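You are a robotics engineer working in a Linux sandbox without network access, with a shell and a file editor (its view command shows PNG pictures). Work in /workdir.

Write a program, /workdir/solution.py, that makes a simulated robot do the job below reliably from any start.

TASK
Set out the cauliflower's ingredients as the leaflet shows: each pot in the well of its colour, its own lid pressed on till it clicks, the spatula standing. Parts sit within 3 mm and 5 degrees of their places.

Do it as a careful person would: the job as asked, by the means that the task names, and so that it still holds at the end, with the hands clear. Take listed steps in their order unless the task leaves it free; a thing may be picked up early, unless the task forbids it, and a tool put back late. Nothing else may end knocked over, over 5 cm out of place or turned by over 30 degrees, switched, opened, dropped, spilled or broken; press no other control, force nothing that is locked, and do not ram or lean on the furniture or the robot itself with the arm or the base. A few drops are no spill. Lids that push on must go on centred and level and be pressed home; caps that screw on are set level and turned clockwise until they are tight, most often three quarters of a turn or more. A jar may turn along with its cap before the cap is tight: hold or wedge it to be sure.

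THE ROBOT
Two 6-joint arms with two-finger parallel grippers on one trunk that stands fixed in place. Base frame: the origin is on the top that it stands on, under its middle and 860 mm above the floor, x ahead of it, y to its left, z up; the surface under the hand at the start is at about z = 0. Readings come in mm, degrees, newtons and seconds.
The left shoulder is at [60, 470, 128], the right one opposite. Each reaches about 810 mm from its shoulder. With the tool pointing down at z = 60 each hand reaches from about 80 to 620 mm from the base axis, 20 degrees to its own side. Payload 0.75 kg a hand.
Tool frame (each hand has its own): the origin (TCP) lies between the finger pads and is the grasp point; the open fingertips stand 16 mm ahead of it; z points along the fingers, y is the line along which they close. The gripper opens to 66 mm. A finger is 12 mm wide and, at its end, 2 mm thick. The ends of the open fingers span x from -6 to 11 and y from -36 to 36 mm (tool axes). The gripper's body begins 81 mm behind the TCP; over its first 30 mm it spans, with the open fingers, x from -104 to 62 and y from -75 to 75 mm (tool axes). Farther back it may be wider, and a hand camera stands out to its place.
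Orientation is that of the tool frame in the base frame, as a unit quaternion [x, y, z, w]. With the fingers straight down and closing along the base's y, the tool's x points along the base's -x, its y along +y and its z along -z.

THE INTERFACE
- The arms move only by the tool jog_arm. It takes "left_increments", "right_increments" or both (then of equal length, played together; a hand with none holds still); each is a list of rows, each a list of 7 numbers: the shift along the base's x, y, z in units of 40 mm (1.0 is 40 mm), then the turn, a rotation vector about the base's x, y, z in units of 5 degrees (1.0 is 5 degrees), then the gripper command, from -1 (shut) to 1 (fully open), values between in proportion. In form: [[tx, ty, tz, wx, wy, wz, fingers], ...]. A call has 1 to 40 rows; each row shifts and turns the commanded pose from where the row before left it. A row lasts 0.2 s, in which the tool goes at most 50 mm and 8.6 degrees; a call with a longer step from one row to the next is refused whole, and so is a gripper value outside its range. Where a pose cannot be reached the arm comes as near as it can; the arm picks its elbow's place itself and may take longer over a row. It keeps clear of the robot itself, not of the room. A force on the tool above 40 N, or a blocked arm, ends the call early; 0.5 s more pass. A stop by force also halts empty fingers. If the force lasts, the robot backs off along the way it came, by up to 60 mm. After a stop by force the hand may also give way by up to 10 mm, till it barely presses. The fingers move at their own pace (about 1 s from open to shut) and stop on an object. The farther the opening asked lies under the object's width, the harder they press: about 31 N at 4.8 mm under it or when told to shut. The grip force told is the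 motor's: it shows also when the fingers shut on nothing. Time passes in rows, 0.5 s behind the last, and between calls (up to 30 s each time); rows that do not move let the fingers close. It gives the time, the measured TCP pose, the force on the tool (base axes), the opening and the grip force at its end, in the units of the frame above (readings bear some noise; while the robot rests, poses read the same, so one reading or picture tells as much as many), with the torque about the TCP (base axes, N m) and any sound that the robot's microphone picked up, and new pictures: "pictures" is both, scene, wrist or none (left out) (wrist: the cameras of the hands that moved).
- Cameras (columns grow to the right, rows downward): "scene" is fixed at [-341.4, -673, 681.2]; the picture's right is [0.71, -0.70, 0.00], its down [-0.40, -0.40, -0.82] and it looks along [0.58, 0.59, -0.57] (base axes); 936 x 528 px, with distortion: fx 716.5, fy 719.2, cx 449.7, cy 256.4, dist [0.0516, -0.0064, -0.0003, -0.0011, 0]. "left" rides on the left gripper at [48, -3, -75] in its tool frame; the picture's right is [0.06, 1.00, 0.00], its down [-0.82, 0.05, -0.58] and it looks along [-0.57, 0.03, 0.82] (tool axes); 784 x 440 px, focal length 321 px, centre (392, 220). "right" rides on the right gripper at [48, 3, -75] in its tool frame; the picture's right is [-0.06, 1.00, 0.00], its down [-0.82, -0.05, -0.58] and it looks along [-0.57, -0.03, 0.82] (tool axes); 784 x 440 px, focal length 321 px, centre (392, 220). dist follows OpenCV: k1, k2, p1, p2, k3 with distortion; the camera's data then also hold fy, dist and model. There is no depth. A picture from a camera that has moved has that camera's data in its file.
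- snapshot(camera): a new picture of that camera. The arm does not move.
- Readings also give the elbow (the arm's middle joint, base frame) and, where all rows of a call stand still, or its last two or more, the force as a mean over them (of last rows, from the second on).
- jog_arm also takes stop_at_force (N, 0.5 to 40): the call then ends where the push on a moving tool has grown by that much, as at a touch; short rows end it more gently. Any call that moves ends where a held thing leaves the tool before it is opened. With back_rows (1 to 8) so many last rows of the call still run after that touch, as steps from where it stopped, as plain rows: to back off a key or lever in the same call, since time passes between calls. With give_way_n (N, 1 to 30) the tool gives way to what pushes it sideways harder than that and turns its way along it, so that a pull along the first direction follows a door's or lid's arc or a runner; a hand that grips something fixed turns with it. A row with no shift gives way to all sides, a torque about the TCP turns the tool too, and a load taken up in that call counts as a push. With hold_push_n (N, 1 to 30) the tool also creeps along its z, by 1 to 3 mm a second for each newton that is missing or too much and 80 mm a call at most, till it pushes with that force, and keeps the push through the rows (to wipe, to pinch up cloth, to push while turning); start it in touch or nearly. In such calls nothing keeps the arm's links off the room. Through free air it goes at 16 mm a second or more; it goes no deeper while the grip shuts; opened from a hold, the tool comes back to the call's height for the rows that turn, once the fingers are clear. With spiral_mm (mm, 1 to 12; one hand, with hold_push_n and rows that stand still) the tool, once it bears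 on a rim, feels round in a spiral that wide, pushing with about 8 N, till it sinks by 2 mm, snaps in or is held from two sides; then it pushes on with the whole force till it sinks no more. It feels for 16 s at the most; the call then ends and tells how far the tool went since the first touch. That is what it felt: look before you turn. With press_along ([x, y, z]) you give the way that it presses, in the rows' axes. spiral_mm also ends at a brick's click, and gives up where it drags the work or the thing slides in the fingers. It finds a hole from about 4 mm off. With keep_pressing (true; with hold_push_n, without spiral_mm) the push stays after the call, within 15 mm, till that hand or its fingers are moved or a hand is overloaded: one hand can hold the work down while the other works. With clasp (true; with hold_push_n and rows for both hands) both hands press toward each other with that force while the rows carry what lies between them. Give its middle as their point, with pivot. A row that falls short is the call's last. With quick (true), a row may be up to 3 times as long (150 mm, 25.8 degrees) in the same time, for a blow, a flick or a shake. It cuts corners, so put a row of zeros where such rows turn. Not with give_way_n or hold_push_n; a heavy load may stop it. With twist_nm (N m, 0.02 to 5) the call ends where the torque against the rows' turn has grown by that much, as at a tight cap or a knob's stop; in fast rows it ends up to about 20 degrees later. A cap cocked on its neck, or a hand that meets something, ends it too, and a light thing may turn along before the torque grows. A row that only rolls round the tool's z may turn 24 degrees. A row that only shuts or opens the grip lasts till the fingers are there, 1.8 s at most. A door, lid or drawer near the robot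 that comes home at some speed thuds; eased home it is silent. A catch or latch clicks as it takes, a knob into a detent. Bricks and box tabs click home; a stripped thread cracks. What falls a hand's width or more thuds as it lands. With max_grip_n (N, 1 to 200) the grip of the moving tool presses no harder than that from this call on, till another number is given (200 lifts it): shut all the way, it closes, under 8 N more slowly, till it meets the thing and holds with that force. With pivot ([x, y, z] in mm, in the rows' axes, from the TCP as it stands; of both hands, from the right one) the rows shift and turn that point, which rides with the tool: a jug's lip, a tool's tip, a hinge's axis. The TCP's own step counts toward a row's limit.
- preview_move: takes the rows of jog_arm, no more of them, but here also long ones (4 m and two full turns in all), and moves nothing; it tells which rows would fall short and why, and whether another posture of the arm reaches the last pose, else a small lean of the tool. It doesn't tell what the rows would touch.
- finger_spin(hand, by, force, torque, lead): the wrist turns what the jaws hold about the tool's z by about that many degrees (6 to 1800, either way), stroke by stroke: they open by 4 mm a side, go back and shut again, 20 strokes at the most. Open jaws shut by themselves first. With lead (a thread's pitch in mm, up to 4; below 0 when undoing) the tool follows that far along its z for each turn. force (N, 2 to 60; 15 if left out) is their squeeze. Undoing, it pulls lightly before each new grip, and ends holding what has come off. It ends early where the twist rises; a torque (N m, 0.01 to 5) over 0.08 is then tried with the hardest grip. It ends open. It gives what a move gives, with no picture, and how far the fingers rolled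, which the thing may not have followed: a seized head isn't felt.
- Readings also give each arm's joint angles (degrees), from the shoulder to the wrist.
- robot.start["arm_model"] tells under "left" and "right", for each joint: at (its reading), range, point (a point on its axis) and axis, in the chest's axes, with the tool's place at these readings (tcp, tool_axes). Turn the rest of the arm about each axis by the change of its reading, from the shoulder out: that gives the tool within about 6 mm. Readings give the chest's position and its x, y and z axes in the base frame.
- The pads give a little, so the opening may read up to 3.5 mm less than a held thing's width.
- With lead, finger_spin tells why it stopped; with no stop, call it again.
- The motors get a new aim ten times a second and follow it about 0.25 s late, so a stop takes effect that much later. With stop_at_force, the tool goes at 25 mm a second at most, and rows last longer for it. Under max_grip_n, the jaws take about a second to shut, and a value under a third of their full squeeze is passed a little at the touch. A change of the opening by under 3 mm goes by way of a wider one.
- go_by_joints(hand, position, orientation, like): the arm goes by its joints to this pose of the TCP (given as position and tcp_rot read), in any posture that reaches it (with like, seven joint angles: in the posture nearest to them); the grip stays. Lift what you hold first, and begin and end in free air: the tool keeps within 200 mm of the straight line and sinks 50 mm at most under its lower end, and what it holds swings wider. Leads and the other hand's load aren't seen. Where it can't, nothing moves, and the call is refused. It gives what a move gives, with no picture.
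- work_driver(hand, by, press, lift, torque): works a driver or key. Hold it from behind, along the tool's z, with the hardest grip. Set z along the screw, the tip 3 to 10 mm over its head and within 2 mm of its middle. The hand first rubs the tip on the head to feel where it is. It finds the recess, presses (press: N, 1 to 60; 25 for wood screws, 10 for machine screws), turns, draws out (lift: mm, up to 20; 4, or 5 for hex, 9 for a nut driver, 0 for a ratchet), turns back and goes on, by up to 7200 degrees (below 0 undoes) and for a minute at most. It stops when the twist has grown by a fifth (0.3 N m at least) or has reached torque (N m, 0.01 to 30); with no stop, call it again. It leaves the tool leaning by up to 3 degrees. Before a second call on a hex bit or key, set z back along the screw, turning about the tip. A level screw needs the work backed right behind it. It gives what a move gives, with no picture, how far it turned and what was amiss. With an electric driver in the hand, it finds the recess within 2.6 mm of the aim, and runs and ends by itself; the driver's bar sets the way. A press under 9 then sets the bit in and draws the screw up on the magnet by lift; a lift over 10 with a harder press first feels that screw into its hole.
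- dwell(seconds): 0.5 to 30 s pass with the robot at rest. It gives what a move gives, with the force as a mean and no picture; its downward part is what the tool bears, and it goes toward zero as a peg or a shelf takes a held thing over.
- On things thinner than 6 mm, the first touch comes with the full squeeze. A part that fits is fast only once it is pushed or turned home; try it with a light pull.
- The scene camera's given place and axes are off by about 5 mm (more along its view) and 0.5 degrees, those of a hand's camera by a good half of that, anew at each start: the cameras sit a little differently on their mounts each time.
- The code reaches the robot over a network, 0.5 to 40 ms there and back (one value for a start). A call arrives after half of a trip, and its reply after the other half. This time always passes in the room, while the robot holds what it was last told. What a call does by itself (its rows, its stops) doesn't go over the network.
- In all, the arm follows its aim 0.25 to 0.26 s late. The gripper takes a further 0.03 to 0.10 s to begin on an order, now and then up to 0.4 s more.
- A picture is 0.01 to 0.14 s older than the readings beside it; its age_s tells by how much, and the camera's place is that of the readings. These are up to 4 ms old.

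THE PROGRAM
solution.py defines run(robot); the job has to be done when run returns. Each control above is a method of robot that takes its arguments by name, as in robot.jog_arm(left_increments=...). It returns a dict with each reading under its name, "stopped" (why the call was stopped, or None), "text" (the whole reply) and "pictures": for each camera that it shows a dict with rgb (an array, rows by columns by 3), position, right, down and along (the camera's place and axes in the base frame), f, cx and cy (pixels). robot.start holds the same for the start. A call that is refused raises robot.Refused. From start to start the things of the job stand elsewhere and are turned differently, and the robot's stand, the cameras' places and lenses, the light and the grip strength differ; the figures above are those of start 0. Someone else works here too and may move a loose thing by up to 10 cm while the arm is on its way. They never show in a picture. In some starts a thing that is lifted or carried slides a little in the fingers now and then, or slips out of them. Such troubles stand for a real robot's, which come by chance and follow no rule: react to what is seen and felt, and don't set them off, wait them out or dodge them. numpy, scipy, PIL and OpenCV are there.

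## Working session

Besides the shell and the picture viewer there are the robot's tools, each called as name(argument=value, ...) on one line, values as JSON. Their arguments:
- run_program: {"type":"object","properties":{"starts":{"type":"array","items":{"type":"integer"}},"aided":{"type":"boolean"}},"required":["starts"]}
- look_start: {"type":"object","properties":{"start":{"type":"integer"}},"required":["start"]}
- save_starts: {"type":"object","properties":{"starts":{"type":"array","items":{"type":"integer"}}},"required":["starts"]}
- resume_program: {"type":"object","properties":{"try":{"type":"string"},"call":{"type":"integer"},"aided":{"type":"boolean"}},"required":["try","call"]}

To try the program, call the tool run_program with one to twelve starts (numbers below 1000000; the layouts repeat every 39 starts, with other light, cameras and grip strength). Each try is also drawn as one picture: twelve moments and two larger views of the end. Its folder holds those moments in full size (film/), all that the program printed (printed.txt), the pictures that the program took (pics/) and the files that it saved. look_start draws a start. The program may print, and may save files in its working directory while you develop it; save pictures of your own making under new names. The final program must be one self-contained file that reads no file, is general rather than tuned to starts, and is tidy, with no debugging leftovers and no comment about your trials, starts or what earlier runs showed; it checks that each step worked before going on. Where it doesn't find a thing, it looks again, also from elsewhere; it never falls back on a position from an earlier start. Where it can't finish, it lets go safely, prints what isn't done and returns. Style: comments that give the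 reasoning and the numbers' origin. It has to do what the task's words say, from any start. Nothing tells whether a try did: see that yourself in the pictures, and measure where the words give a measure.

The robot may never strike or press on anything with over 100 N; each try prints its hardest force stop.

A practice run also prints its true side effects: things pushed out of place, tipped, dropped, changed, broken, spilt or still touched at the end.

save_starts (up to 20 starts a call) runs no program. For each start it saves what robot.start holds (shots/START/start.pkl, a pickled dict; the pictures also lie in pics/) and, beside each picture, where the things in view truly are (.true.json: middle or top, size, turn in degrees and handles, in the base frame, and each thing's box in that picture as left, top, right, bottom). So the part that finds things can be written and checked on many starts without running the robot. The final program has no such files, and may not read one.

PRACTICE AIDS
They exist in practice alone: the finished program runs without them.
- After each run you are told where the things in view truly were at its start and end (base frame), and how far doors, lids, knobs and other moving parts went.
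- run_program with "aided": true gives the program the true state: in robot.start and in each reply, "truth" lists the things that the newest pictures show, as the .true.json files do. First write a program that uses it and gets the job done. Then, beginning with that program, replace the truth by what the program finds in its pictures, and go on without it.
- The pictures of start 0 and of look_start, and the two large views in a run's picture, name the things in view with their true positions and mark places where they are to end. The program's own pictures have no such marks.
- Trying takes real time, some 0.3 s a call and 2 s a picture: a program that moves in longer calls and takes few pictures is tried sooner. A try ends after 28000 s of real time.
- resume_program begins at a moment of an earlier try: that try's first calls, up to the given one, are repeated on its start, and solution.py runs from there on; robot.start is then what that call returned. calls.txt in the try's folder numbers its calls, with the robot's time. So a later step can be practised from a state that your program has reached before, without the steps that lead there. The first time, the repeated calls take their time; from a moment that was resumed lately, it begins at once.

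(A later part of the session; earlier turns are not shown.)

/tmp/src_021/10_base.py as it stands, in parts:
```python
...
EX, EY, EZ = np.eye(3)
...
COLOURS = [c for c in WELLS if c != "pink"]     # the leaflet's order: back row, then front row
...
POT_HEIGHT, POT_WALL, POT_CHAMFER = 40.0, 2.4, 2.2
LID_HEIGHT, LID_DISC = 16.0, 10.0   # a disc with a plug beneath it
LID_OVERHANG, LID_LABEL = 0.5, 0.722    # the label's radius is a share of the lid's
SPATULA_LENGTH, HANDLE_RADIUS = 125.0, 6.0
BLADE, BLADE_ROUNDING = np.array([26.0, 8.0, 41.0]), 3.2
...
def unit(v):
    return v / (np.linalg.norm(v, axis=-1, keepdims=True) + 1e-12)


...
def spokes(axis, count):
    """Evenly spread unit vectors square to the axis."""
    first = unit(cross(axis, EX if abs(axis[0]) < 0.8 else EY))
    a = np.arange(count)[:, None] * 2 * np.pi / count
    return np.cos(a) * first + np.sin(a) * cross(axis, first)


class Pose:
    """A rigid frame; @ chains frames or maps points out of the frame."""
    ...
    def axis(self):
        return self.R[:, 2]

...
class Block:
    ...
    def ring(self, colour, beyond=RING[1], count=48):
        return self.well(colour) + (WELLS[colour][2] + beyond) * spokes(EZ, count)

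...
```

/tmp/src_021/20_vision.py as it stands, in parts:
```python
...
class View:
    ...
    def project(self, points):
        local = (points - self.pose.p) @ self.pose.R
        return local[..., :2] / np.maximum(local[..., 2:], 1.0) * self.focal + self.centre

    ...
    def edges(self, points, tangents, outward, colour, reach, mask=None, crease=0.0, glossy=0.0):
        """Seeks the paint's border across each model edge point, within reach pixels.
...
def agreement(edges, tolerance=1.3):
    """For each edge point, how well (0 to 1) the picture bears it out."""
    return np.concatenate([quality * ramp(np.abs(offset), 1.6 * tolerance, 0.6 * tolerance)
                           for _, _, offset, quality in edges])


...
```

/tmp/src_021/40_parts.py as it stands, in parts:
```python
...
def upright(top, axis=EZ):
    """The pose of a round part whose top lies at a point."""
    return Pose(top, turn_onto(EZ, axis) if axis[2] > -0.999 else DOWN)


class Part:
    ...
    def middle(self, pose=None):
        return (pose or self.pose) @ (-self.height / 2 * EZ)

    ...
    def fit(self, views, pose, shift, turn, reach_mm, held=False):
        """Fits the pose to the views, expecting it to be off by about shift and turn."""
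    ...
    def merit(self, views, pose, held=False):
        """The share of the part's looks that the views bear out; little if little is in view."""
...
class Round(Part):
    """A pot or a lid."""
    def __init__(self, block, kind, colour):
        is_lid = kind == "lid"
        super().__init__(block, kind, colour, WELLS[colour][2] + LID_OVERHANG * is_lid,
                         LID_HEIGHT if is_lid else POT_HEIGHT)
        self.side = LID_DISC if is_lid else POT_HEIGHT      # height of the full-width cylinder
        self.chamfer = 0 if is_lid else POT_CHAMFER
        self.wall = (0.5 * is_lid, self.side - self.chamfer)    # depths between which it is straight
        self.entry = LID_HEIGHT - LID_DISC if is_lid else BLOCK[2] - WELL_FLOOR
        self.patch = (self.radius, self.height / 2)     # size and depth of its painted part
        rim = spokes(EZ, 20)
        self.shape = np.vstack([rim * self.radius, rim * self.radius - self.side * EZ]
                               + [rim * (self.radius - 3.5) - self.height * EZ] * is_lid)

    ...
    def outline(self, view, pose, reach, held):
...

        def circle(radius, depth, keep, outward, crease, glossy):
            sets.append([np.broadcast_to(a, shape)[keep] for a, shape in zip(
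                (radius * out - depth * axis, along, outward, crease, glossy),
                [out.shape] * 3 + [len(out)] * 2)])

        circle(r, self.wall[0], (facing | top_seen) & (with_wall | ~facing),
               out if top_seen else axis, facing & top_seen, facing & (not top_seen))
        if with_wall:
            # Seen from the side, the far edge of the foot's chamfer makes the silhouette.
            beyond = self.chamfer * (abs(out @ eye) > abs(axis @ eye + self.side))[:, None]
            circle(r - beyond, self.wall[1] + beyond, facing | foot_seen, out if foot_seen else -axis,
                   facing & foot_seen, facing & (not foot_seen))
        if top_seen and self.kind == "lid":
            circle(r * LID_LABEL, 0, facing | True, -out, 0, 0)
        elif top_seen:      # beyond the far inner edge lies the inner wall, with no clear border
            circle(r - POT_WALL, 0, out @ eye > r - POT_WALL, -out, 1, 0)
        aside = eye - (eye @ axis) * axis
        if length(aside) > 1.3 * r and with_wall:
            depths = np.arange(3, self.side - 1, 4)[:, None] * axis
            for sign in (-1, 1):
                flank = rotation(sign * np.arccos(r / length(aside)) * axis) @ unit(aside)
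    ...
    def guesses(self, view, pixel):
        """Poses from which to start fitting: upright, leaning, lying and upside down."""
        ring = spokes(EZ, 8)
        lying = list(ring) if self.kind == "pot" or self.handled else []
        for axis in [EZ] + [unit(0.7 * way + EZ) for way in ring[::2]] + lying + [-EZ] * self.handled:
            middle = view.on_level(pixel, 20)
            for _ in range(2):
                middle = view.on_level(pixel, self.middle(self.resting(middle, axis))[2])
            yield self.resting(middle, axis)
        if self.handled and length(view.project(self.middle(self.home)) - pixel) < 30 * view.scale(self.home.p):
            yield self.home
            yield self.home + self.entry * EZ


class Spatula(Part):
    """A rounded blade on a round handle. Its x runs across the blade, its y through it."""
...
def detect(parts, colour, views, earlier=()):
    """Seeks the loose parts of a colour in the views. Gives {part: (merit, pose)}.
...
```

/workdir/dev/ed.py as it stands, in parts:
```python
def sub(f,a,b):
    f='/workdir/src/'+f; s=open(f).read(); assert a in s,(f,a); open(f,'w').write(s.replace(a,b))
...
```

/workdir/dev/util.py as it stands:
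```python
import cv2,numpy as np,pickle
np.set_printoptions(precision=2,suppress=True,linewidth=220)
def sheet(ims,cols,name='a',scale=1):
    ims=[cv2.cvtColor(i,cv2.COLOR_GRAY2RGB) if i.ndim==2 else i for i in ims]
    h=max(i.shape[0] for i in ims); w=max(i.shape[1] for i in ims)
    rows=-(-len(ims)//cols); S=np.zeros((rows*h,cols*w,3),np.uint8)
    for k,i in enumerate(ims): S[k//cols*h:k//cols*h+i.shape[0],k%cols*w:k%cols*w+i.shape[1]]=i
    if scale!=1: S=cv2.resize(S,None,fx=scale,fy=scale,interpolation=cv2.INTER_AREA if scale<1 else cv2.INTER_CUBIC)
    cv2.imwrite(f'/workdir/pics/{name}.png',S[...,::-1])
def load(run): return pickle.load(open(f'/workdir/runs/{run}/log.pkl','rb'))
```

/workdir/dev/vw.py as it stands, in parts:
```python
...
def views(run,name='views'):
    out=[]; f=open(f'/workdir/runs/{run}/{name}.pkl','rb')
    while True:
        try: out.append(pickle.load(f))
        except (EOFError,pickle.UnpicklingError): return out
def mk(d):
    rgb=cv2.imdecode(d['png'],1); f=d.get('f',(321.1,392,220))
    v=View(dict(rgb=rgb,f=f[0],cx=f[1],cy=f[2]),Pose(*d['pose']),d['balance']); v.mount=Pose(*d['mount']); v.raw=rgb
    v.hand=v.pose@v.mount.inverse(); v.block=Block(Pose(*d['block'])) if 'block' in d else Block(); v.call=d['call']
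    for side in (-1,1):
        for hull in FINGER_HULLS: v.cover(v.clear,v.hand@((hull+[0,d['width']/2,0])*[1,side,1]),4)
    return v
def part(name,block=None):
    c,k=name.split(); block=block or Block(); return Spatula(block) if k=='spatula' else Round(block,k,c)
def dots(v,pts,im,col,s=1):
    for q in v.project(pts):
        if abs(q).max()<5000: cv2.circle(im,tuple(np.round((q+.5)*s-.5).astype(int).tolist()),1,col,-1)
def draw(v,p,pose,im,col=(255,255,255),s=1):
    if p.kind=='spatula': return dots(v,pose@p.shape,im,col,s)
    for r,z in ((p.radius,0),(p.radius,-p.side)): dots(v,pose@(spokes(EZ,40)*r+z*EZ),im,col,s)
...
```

View /workdir/pics/b.png

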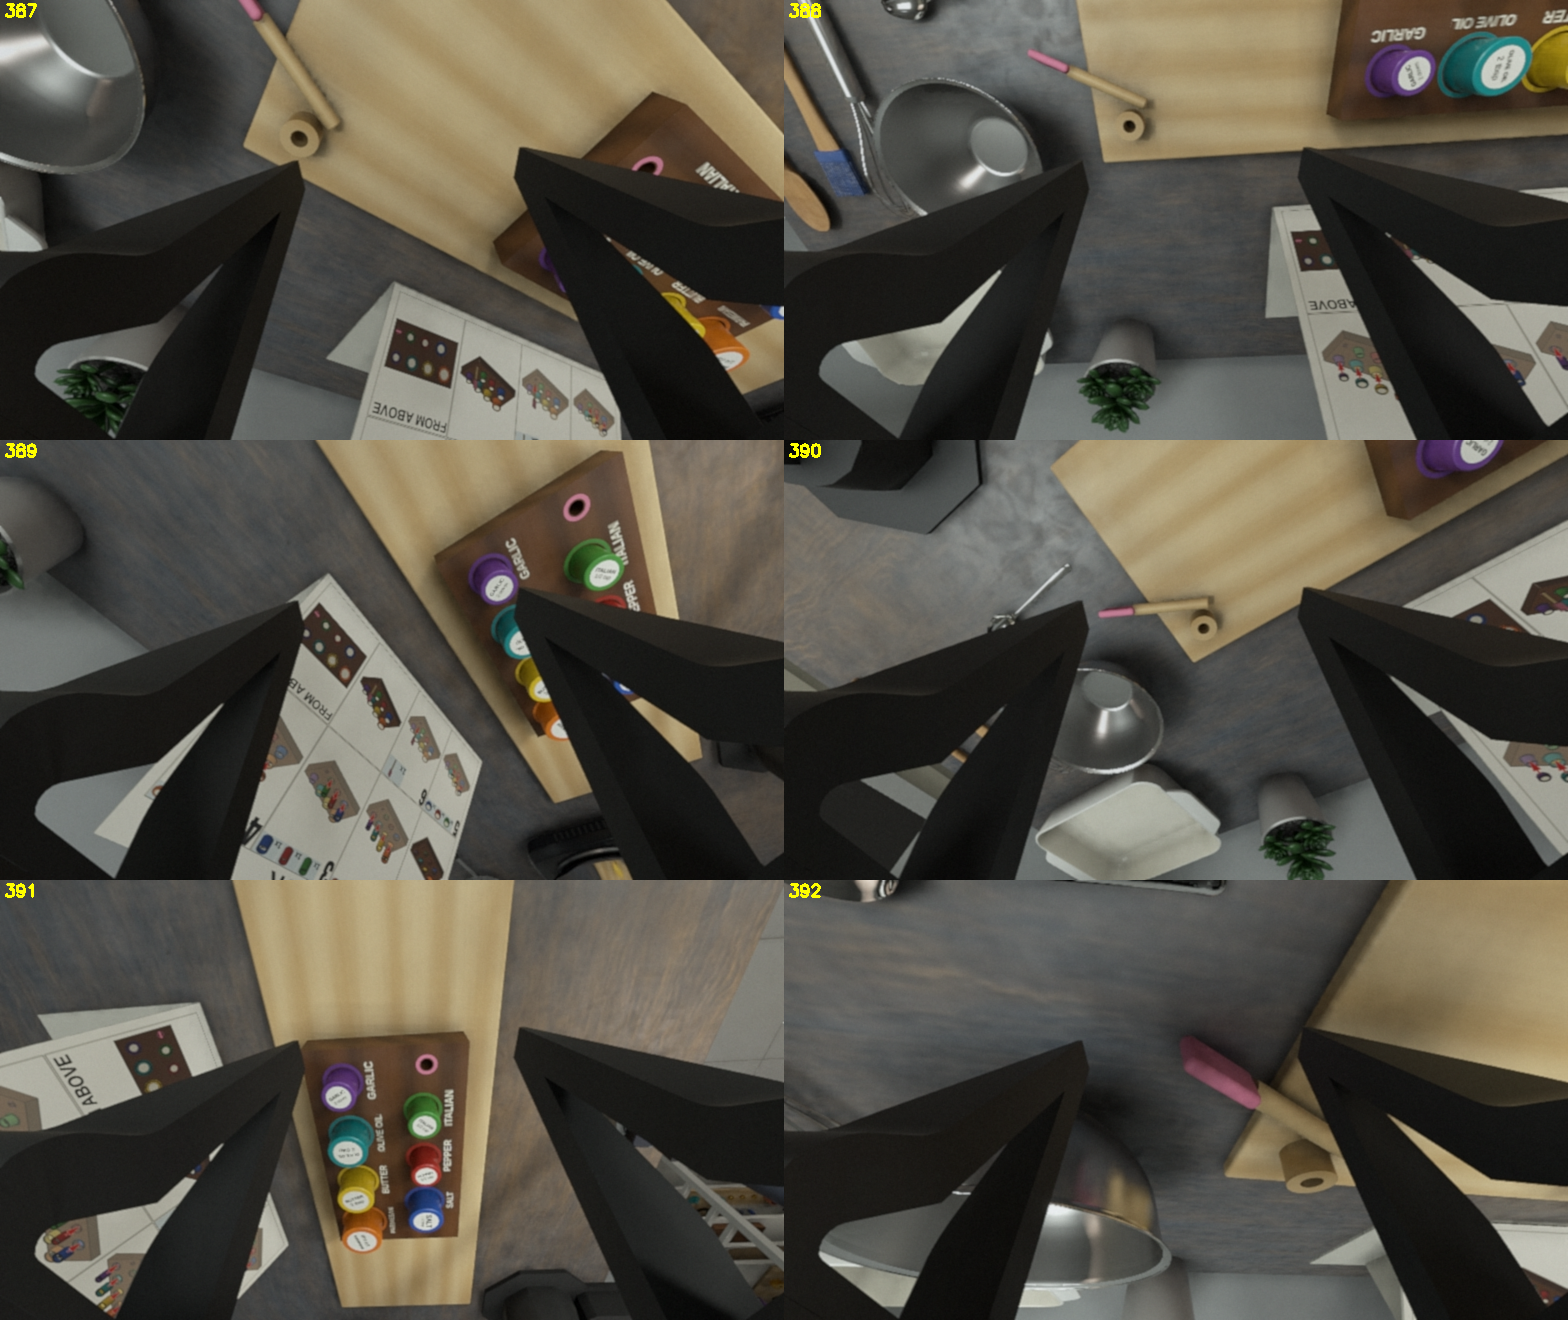

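View /workdir/pics/a.png

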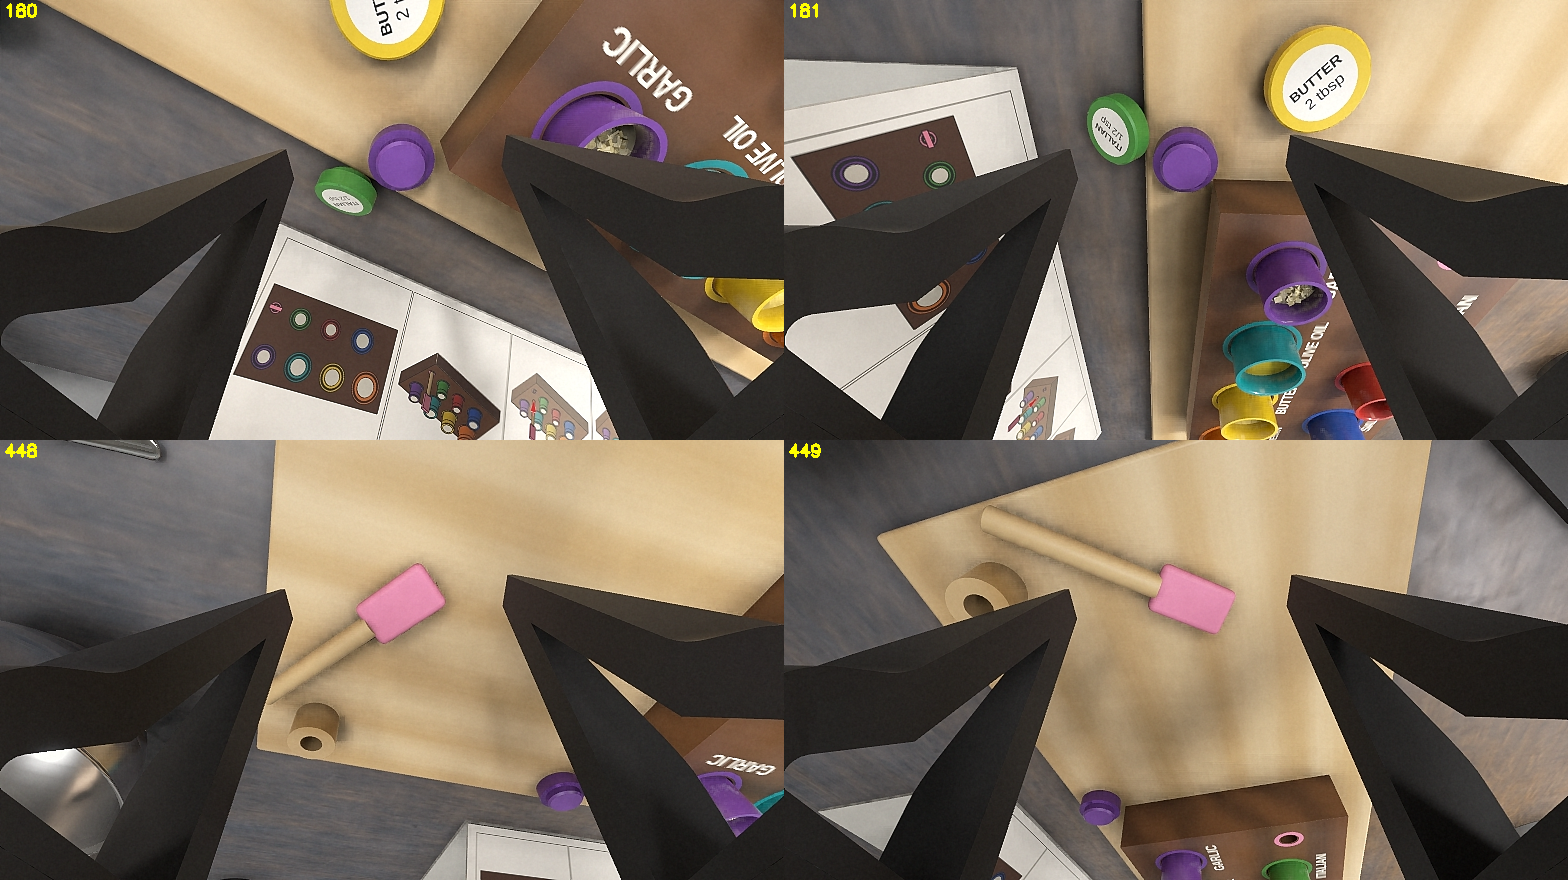

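```bash
cd /workdir && cat > /tmp/t.py <<'E'
import sys; sys.path.insert(0,'/workdir/dev')
from vw import *
ims=[]
for run,calls,name,ax in (('022_start12',(180,181,186),'purple garlic lid',[0,0,-1.]),('022_start0',(196,197,199),'purple garlic lid',[-.438,0,-.899])):
    D=[d for d in views(run) if d['call'] in calls]
    for d in D:
        v=mk(d); t=[t for t in d['truth'] if t['name']==name][0]; base=Pose(*d['base'])
        p=part('purple lid',v.block); ax=np.array(ax); mid=base@np.array(t['centre']); pose=upright(mid+8*ax,ax)
        pose=p.fit([v],pose,np.array([1,1,.3]),1e-3,2)
        s=5; c=v.project(mid).astype(int); im=cv2.resize(v.raw,None,fx=s,fy=s,interpolation=cv2.INTER_CUBIC)
        draw(v,p,pose,im,s=s); dots(v,pose@(spokes(EZ,40)*14.6-16*EZ),im,(255,255,0),s)
        ims.append(im[(c[1]-45)*s:(c[1]+45)*s,(c[0]-45)*s:(c[0]+45)*s]); print(d['call'],p.middle(pose)-mid,p.merit([v],pose))
sheet(ims,3,'a',1)
E
python3 /tmp/t.py
```

```text
180 [-0.05 -3.85  0.15] 0.8656094922469213
181 [-0.72 -0.67 -0.07] 0.24056892117240233
186 [-0.15 -3.81  0.19] 0.8635747087001802
196 [-1.99  0.32 -0.13] 0.29117183398381397
197 [ 1.73 -0.35 -0.05] 0.24511851873385307
199 [2.78 2.21 0.  ] 0.3524169604377405
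```

View /workdir/pics/a.png

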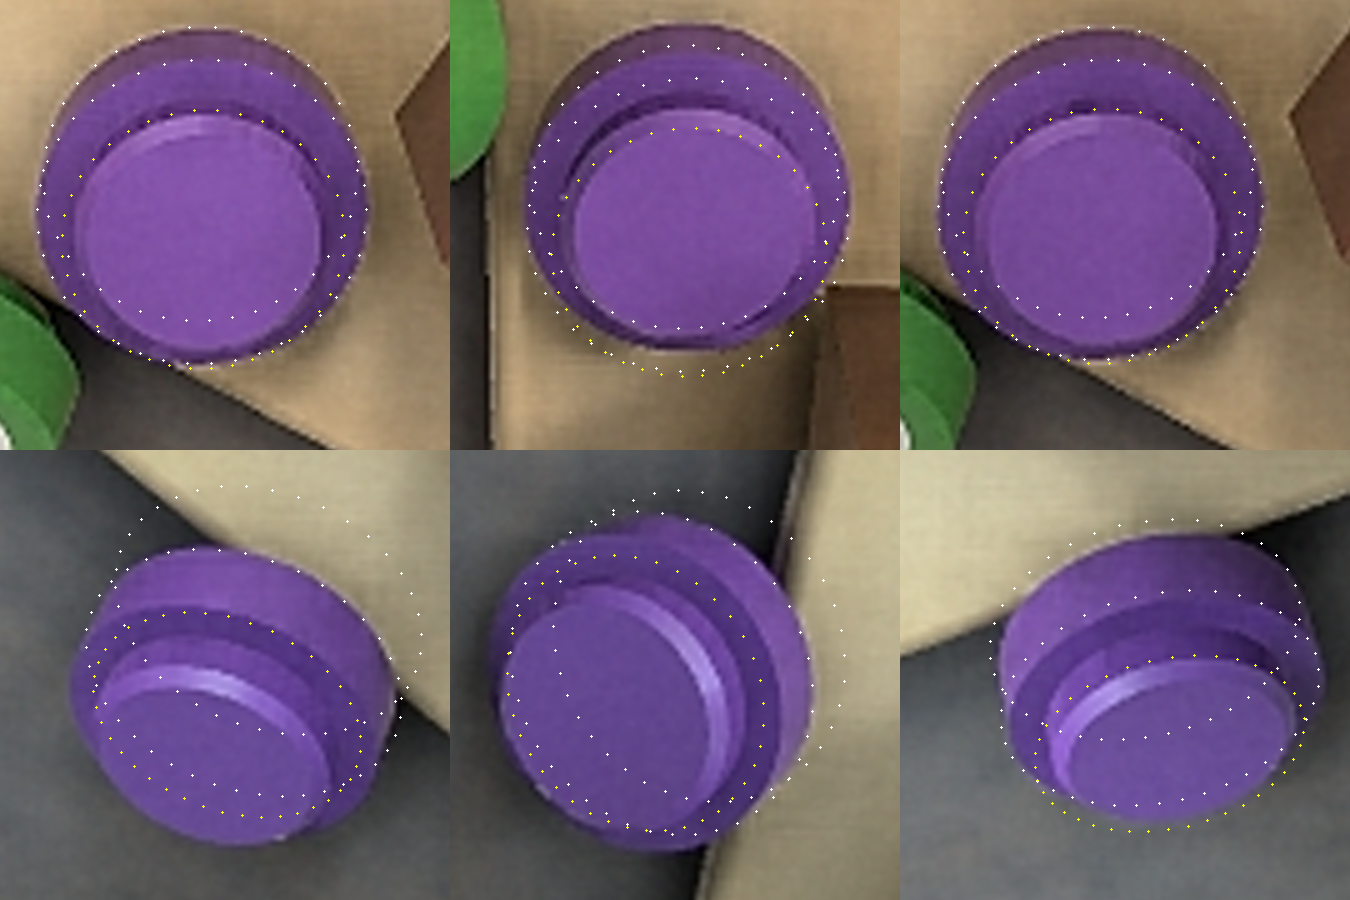

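```bash
cd /workdir && cat > /tmp/e.py <<'E'
import sys; sys.path.insert(0,'/workdir/dev')
from ed import *
sub('10_base.py','''LID_HEIGHT, LID_DISC = 16.0, 10.0   # a disc with a plug beneath it
''','''LID_HEIGHT, LID_DISC = 16.0, 10.0   # a disc with a plug beneath it
PLUG_INSET = 4.3                    # how much less the radius is at the plug's end
''')
sub('40_parts.py','''        if with_wall:
            # Seen from the side, the far edge of the foot's chamfer makes the silhouette.
            beyond = self.chamfer * (abs(out @ eye) > abs(axis @ eye + self.side))[:, None]
            circle(r - beyond, self.wall[1] + beyond, facing | foot_seen, out if foot_seen else -axis,
                   facing & foot_seen, facing & (not foot_seen))
''','''        # The far edge of a lid's underside is hidden where the plug stands before it.
        plug_seen = self.height == LID_HEIGHT and not top_seen
        hidden = plug_seen & (out @ eye * (LID_HEIGHT - LID_DISC) < PLUG_INSET * (axis @ eye + LID_DISC))
        if with_wall:
            # Seen from the side, the far edge of the foot's chamfer makes the silhouette.
            beyond = self.chamfer * (abs(out @ eye) > abs(axis @ eye + self.side))[:, None]
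            circle(r - beyond, self.wall[1] + beyond, facing | (foot_seen & ~hidden),
                   out if foot_seen else -axis, facing & foot_seen, facing & (not foot_seen))
        if plug_seen:
            circle(r - PLUG_INSET, LID_HEIGHT, facing | foot_seen, out if foot_seen else -axis, 1, 1)
''')
sub('40_parts.py','''[rim * (self.radius - 3.5) - self.height * EZ]''','''[rim * (self.radius - PLUG_INSET) - self.height * EZ]''')
E
python3 /tmp/e.py; cat > /tmp/t.py <<'E'
import sys; sys.path.insert(0,'/workdir/dev')
from vw import *
def parts_of(d,v):
    P=[Round(v.block,k,c) for k in ('pot','lid') for c in COLOURS]+[Spatula(v.block)]
    for p in P:
        p.handled=p.name in d['handled']
        if p.name in d['parts']: a,b,p.placed=d['parts'][p.name]; p.pose=Pose(a,b)
    return P
def test(run,name,lo,hi):
    for d in views(run):
        if lo<=d['call']<=hi:
            v=mk(d); P=parts_of(d,v); p=[q for q in P if q.name==name][0]
            t=[t for t in d['truth'] if t['name'].split()[0]==name.split()[0] and t['name'].split()[-1]==name.split()[-1]]
            mid=t and (Pose(*d['base'])@np.array(t[0]['centre'])).round(0)
            f=detect(P,p.colour,[v]).get(p)
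            print(run,d['call'],mid,t and (t[0]['tilt'],t[0]['yaw']),f and (round(f[0],2),p.middle(f[1]).round(0),f[1].axis.round(2),f[1].R[:,0].round(2) if p.kind=='spatula' else ''))
if __name__=='__main__':
    test('022_start12','purple lid',179,190); test('022_start0','purple lid',194,203)
E
python3 /tmp/t.py; cp /tmp/t.py dev/det.py
```

```text
022_start12 179 [ 108. -165.   20.] (180, 45.0) (np.float64(0.68), array([ 108., -169.,   20.]), array([ 0.,  0., -1.]), '')
022_start12 180 [ 108. -165.   20.] (180, 45.0) (np.float64(0.68), array([ 108., -169.,   20.]), array([ 0.05,  0.04, -1.  ]), '')
022_start12 181 [ 108. -165.   20.] (180, 45.0) (np.float64(0.7), array([ 107., -169.,   20.]), array([ 0.  ,  0.06, -1.  ]), '')
022_start12 182 [ 108. -165.   20.] (180, 45.0) (np.float64(0.74), array([ 108., -169.,   19.]), array([ 0.04,  0.07, -1.  ]), '')
022_start12 186 [ 108. -165.   20.] (180, 45.0) (np.float64(0.68), array([ 108., -169.,   19.]), array([ 0.05,  0.04, -1.  ]), '')
022_start12 187 [ 108. -165.   20.] (180, 45.0) (np.float64(0.66), array([ 107., -169.,   20.]), array([-0.  ,  0.05, -1.  ]), '')
022_start12 188 [ 108. -165.   20.] (180, 45.0) (np.float64(0.63), array([ 108., -169.,   20.]), array([ 0.,  0., -1.]), '')
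022_start0 194 [ 139. -141.   15.] (154, -22.0) (np.float64(0.59), array([ 139., -140.,   17.]), array([-0.12,  0.1 , -0.99]), '')
022_start0 195 [ 139. -141.   15.] (154, -22.0) (np.float64(0.58), array([ 139., -139.,   20.]), array([-0., -0., -1.]), '')
022_start0 196 [ 139. -141.   15.] (154, -22.0) (np.float64(0.45), array([ 141., -139.,   15.]), array([-0.11,  0.13, -0.99]), '')
022_start0 197 [ 139. -141.   15.] (154, -22.0) (np.float64(0.43), array([ 142., -140.,   18.]), array([-0.04,  0.22, -0.97]), '')
022_start0 198 [ 139. -141.   15.] (154, -22.0) (np.float64(0.59), array([ 140., -140.,   17.]), array([-0.14,  0.15, -0.98]), '')
022_start0 199 [ 139. -141.   15.] (154, -22.0) (np.float64(0.49), array([ 140., -138.,   15.]), array([-0.1 , -0.02, -0.99]), '')
022_start0 200 [ 139. -141.   15.] (154, -22.0) (np.float64(0.45), array([ 142., -140.,   15.]), array([-0.07,  0.26, -0.96]), '')
022_start0 201 [ 139. -141.   15.] (154, -22.0) (np.float64(0.57), array([ 140., -140.,   17.]), array([-0.13,  0.15, -0.98]), '')
022_start0 202 [ 139. -141.   15.] (154, -22.0) (np.float64(0.48), array([ 140., -139.,   14.]), array([-0.1 ,  0.05, -0.99]), '')
022_start0 203 [ 139. -141.   15.] (154, -22.0) (np.float64(0.49), array([ 140., -140.,   16.]), array([-0.12,  0.12, -0.99]), '')
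```

```bash
cd /workdir && cat > /tmp/e.py <<'E'
import sys; sys.path.insert(0,'/workdir/dev')
from ed import *
sub('40_parts.py','''        lying = list(ring) if self.kind == "pot" or self.handled else []
        for axis in [EZ] + [unit(0.7 * way + EZ) for way in ring[::2]] + lying + [-EZ] * self.handled:
''','''        standing = [EZ] + [unit(0.7 * way + EZ) for way in ring[::2]]
        lying = list(ring) if self.kind == "pot" or self.handled else []
        for axis in standing + lying + [-axis for axis in standing if self.handled]:
''')
E
python3 /tmp/e.py; cat > /tmp/t.py <<'E'
import sys; sys.path.insert(0,'/workdir/dev')
import vw
from vw import *
for run,calls,mid,ax,turn in (('022_start12',(179,180,181,182,187),[107.5,-169,20],[0,0,-1.],1e-3),('022_start0',(194,195,196,197,199,200),[141,-139,15],[.438,0,-.899],.1)):
    V=[mk(d) for d in views(run) if d['call'] in calls]
    for inset in (3.7,4,4.3,4.6,4.9,5.2,5.5):
        vw.PLUG_INSET=inset
        p=part('purple lid',V[0].block); ax=np.array(ax); pose=upright(np.array(mid)+8*ax,ax)
        pose=p.fit(V,pose,np.array([2,2,1]),turn,2)
        print(inset,p.middle(pose).round(1),pose.axis.round(2),round(p.merit(V,pose),2),[round(p.merit([v],p.fit([v],pose,1,.01,1)),2) for v in V])
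E
python3 /tmp/t.py | sed 's/np.float64//g'
```

```text
3.7 [ 107.5 -169.2   21. ] [ 0.  0. -1.] 0.73 [(0.65), (0.75), (0.73), (0.71), (0.73)]
4 [ 107.5 -169.3   21. ] [ 0.  0. -1.] 0.71 [(0.67), (0.72), (0.74), (0.7), (0.7)]
4.3 [ 107.5 -169.3   21. ] [ 0.  0. -1.] 0.68 [(0.72), (0.69), (0.72), (0.7), (0.67)]
4.6 [ 107.5 -169.3   21. ] [ 0.  0. -1.] 0.64 [(0.72), (0.68), (0.64), (0.71), (0.64)]
4.9 [ 107.5 -169.3   20.9] [ 0.  0. -1.] 0.66 [(0.66), (0.7), (0.65), (0.7), (0.67)]
5.2 [ 107.5 -169.2   21. ] [ 0.  0. -1.] 0.7 [(0.6), (0.71), (0.66), (0.71), (0.71)]
5.5 [ 107.6 -169.2   21. ] [ 0.  0. -1.] 0.71 [(0.58), (0.74), (0.68), (0.72), (0.71)]
3.7 [ 140.2 -138.1   14.2] [ 0.4   0.01 -0.92] 0.37 [(0.41), (0.46), (0.33), (0.36), (0.34), (0.45)]
4 [ 140.4 -138.2   14.6] [ 0.34  0.   -0.94] 0.34 [(0.33), (0.36), (0.29), (0.4), (0.4), (0.42)]
4.3 [ 140.8 -138.2   15. ] [ 0.28 -0.   -0.96] 0.36 [(0.35), (0.49), (0.38), (0.4), (0.38), (0.42)]
4.6 [ 140.6 -138.2   14.7] [ 0.29 -0.   -0.96] 0.32 [(0.38), (0.5), (0.37), (0.38), (0.4), (0.42)]
4.9 [ 140.6 -138.1   14.2] [ 0.29  0.01 -0.96] 0.3 [(0.45), (0.5), (0.37), (0.36), (0.43), (0.3)]
5.2 [ 140.7 -138.2   13.5] [ 0.32  0.05 -0.95] 0.31 [(0.4), (0.5), (0.35), (0.35), (0.3), (0.35)]
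5.5 [ 141.  -138.3   14. ] [ 0.27  0.05 -0.96] 0.32 [(0.51), (0.52), (0.42), (0.4), (0.43), (0.37)]
```

```bash
cd /workdir && cat > /tmp/t.py <<'E'
import sys; sys.path.insert(0,'/workdir/dev')
import vw
from vw import *
V=[mk(d) for d in views('022_start0') if d['call'] in (194,195,196,197,199,200)]
p=part('purple lid',V[0].block); R=[]
for w in spokes(EZ,8):
    ax=unit(.49*w-EZ); pose=upright(np.array([141,-139,15])+8*ax,ax)
    pose=p.fit(V,pose,3,.1,3);pose=p.fit(V,pose,2,.1,1.5); R.append((p.merit(V,pose),pose)); print(w.round(1),p.middle(pose).round(1),pose.axis.round(2),round(R[-1][0],2))
pose=max(R,key=lambda t:t[0])[1]; ims=[]
for v in V:
    s=6; c=v.project(p.middle(pose)).astype(int); im=cv2.resize(v.raw,None,fx=s,fy=s,interpolation=cv2.INTER_CUBIC)
    e=p.edges(v,pose,3); a=agreement([e],1)
    dots(v,e[0][a>.5],im,(255,255,255),s); dots(v,e[0][a<=.5],im,(255,255,0),s)
    ims.append(im[(c[1]-40)*s:(c[1]+40)*s,(c[0]-40)*s:(c[0]+40)*s])
sheet(ims,3,'a',1)
E
python3 /tmp/t.py | sed 's/np.float64//g'
```

```text
[0. 1. 0.] [ 141.6 -138.7   12.8] [-0.07  0.19 -0.98] 0.52
[-0.7  0.7  0. ] [ 141.6 -138.7   12.8] [-0.08  0.19 -0.98] 0.52
[-1.  0.  0.] [ 142.5 -138.3   13.1] [-0.42  0.01 -0.91] 0.69
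[-0.7 -0.7  0. ] [ 142.7 -138.3   13.6] [-0.49 -0.03 -0.87] 0.73
[-0. -1.  0.] [ 141.3 -137.6   13.5] [-0.06 -0.33 -0.94] 0.46
[ 0.7 -0.7 -0. ] [ 141.3 -137.9   13.8] [ 0.   -0.16 -0.99] 0.46
[ 1. -0. -0.] [ 141.2 -138.    14.9] [ 0.24 -0.04 -0.97] 0.4
[0.7 0.7 0. ] [ 141.6 -138.7   12.7] [-0.07  0.16 -0.98] 0.51
```

View /workdir/pics/a.png

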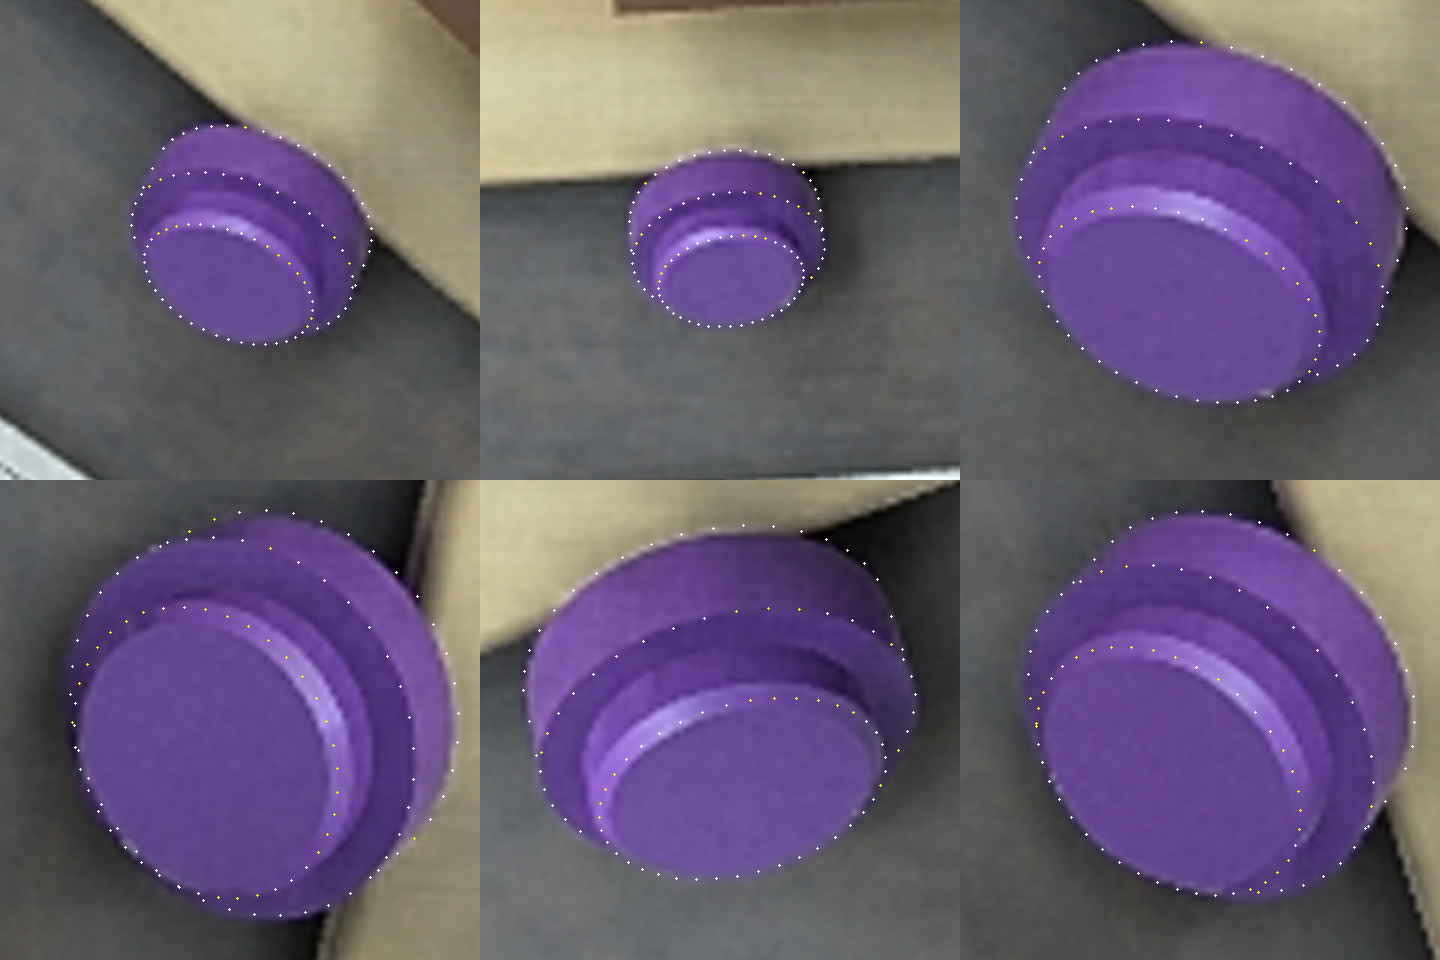

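```bash
cd /workdir && sed -i 's/^PLUG_INSET = 4.3 /PLUG_INSET = 5.0 /' src/10_base.py && python3 dev/det.py | sed 's/np.float64//g; s/array//g' && cat > /tmp/t.py <<'E'
import sys; sys.path.insert(0,'/workdir/dev')
from det import *
test('022_start12','pink spatula',447,475); test('022_start3','pink spatula',387,400)
E
python3 /tmp/t.py | sed 's/np.float64//g; s/array//g'
```

```text
022_start12 179 [ 108. -165.   20.] (180, 45.0) ((0.69), ([ 108., -169.,   20.]), ([ 0.12,  0.05, -0.99]), '')
022_start12 180 [ 108. -165.   20.] (180, 45.0) ((0.75), ([ 108., -170.,   20.]), ([ 0.07,  0.08, -0.99]), '')
022_start12 181 [ 108. -165.   20.] (180, 45.0) ((0.63), ([ 107., -169.,   20.]), ([ 0.,  0., -1.]), '')
022_start12 182 [ 108. -165.   20.] (180, 45.0) ((0.74), ([ 108., -169.,   21.]), ([ 0.09,  0.07, -0.99]), '')
022_start12 186 [ 108. -165.   20.] (180, 45.0) ((0.71), ([ 108., -169.,   20.]), ([ 0.,  0., -1.]), '')
022_start12 187 [ 108. -165.   20.] (180, 45.0) ((0.67), ([ 107., -169.,   20.]), ([ 0.,  0., -1.]), '')
022_start12 188 [ 108. -165.   20.] (180, 45.0) ((0.7), ([ 108., -169.,   19.]), ([ 0.12,  0.05, -0.99]), '')
022_start0 194 [ 139. -141.   15.] (154, -22.0) ((0.73), ([ 143., -138.,   14.]), ([-0.47, -0.02, -0.88]), '')
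022_start0 195 [ 139. -141.   15.] (154, -22.0) ((0.74), ([ 143., -138.,   13.]), ([-0.46, -0.06, -0.88]), '')
022_start0 196 [ 139. -141.   15.] (154, -22.0) ((0.75), ([ 143., -138.,   13.]), ([-0.46, -0.02, -0.89]), '')
022_start0 197 [ 139. -141.   15.] (154, -22.0) ((0.75), ([ 143., -138.,   13.]), ([-0.45, -0.04, -0.89]), '')
022_start0 198 [ 139. -141.   15.] (154, -22.0) ((0.73), ([ 143., -138.,   14.]), ([-0.48,  0.  , -0.88]), '')
022_start0 199 [ 139. -141.   15.] (154, -22.0) ((0.73), ([ 143., -138.,   14.]), ([-0.47, -0.01, -0.88]), '')
022_start0 200 [ 139. -141.   15.] (154, -22.0) ((0.77), ([ 143., -138.,   14.]), ([-0.47, -0.01, -0.88]), '')
022_start0 201 [ 139. -141.   15.] (154, -22.0) ((0.76), ([ 143., -138.,   14.]), ([-0.47, -0.01, -0.88]), '')
022_start0 202 [ 139. -141.   15.] (154, -22.0) ((0.75), ([ 143., -138.,   14.]), ([-0.47, -0.02, -0.88]), '')
022_start0 203 [ 139. -141.   15.] (154, -22.0) ((0.78), ([ 143., -138.,   14.]), ([-0.47, -0.02, -0.88]), '')
022_start12 447 [  22. -364.   18.] (90, 52.0) ((0.68), ([ -47., -314.,   12.]), ([ 0.79, -0.61,  0.  ]), ([ 0.6 ,  0.77, -0.21]))
022_start12 448 [  22. -364.   18.] (90, 52.0) ((0.72), ([  21., -366.,   17.]), ([-0.79,  0.61,  0.01]), ([-0.61, -0.79,  0.05]))
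022_start12 449 [  22. -364.   18.] (90, 52.0) ((0.61), ([ -48., -313.,   17.]), ([ 0.8 , -0.59, -0.06]), ([ 0.59,  0.81, -0.02]))
022_start12 450 [  22. -364.   18.] (90, 52.0) ((0.67), ([  22., -369.,   16.]), ([-0.79,  0.61, -0.07]), ([-0.58, -0.78, -0.24]))
022_start12 455 [  22. -364.   18.] (90, 52.0) ((0.7), ([  21., -366.,   17.]), ([-0.79,  0.62, -0.01]), ([-0.62, -0.78,  0.04]))
022_start12 456 [  22. -364.   18.] (90, 52.0) ((0.62), ([ -48., -314.,   18.]), ([ 0.8 , -0.59, -0.07]), ([ 0.59,  0.81, -0.03]))
022_start12 461 [  22. -364.   18.] (90, 52.0) ((0.69), ([  20., -366.,   17.]), ([-0.78,  0.62, -0.02]), ([-0.62, -0.78,  0.05]))
022_start12 462 [  22. -364.   18.] (90, 52.0) ((0.57), ([ -48., -311.,   13.]), ([ 0.8 , -0.6 , -0.03]), ([0.6 , 0.8 , 0.05]))
022_start12 463 [  22. -364.   18.] (90, 52.0) None
022_start12 468 [  22. -364.   18.] (90, 52.0) ((0.57), ([ -42., -356.,   76.]), ([-0.16, -0.04,  0.99]), ([-0.76,  0.64, -0.1 ]))
022_start12 469 [  22. -364.   18.] (90, 52.0) ((0.64), ([  22., -365.,   12.]), ([-0.79,  0.62,  0.  ]), ([-0.61, -0.78,  0.14]))
022_start12 470 [  22. -364.   18.] (90, 52.0) ((0.63), ([  19., -361.,   10.]), ([-0.79,  0.61,  0.  ]), ([-0.61, -0.79, -0.13]))
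022_start12 471 [  22. -364.   18.] (90, 52.0) ((0.44), ([  16., -364.,   31.]), ([-0.76,  0.61, -0.22]), ([-0.59, -0.79, -0.16]))
022_start3 387 [  37. -405.   18.] (94, -8.0) None
022_start3 388 [  37. -405.   18.] (94, -8.0) None
022_start3 389 [  37. -405.   18.] (94, -8.0) None
022_start3 390 [  37. -405.   18.] (94, -8.0) ((0.71), ([  37., -465.,  -52.]), ([-0.2 ,  0.33,  0.92]), ([-0.51, -0.84,  0.19]))
022_start3 391 [  37. -405.   18.] (94, -8.0) None
022_start3 392 [  37. -405.   18.] (94, -8.0) ((0.45), ([  34., -399.,   27.]), ([-0.29, -0.92, -0.26]), ([ 0.83, -0.11, -0.55]))
022_start3 393 [  37. -405.   18.] (94, -8.0) None
022_start3 394 [  37. -405.   18.] (94, -8.0) ((0.57), ([  47., -405.,   -5.]), ([-0.49, -0.86,  0.16]), ([ 0.17, -0.28, -0.95]))
022_start3 395 [  37. -405.   18.] (94, -8.0) ((0.67), ([  36., -407.,   22.]), ([-0.46, -0.89,  0.01]), ([ 0.51, -0.27, -0.81]))
022_start3 400 [  37. -405.   18.] (94, -8.0) ((0.84), ([  38., -406.,   19.]), ([-0.41, -0.9 , -0.12]), ([ 0.34, -0.03, -0.94]))
```

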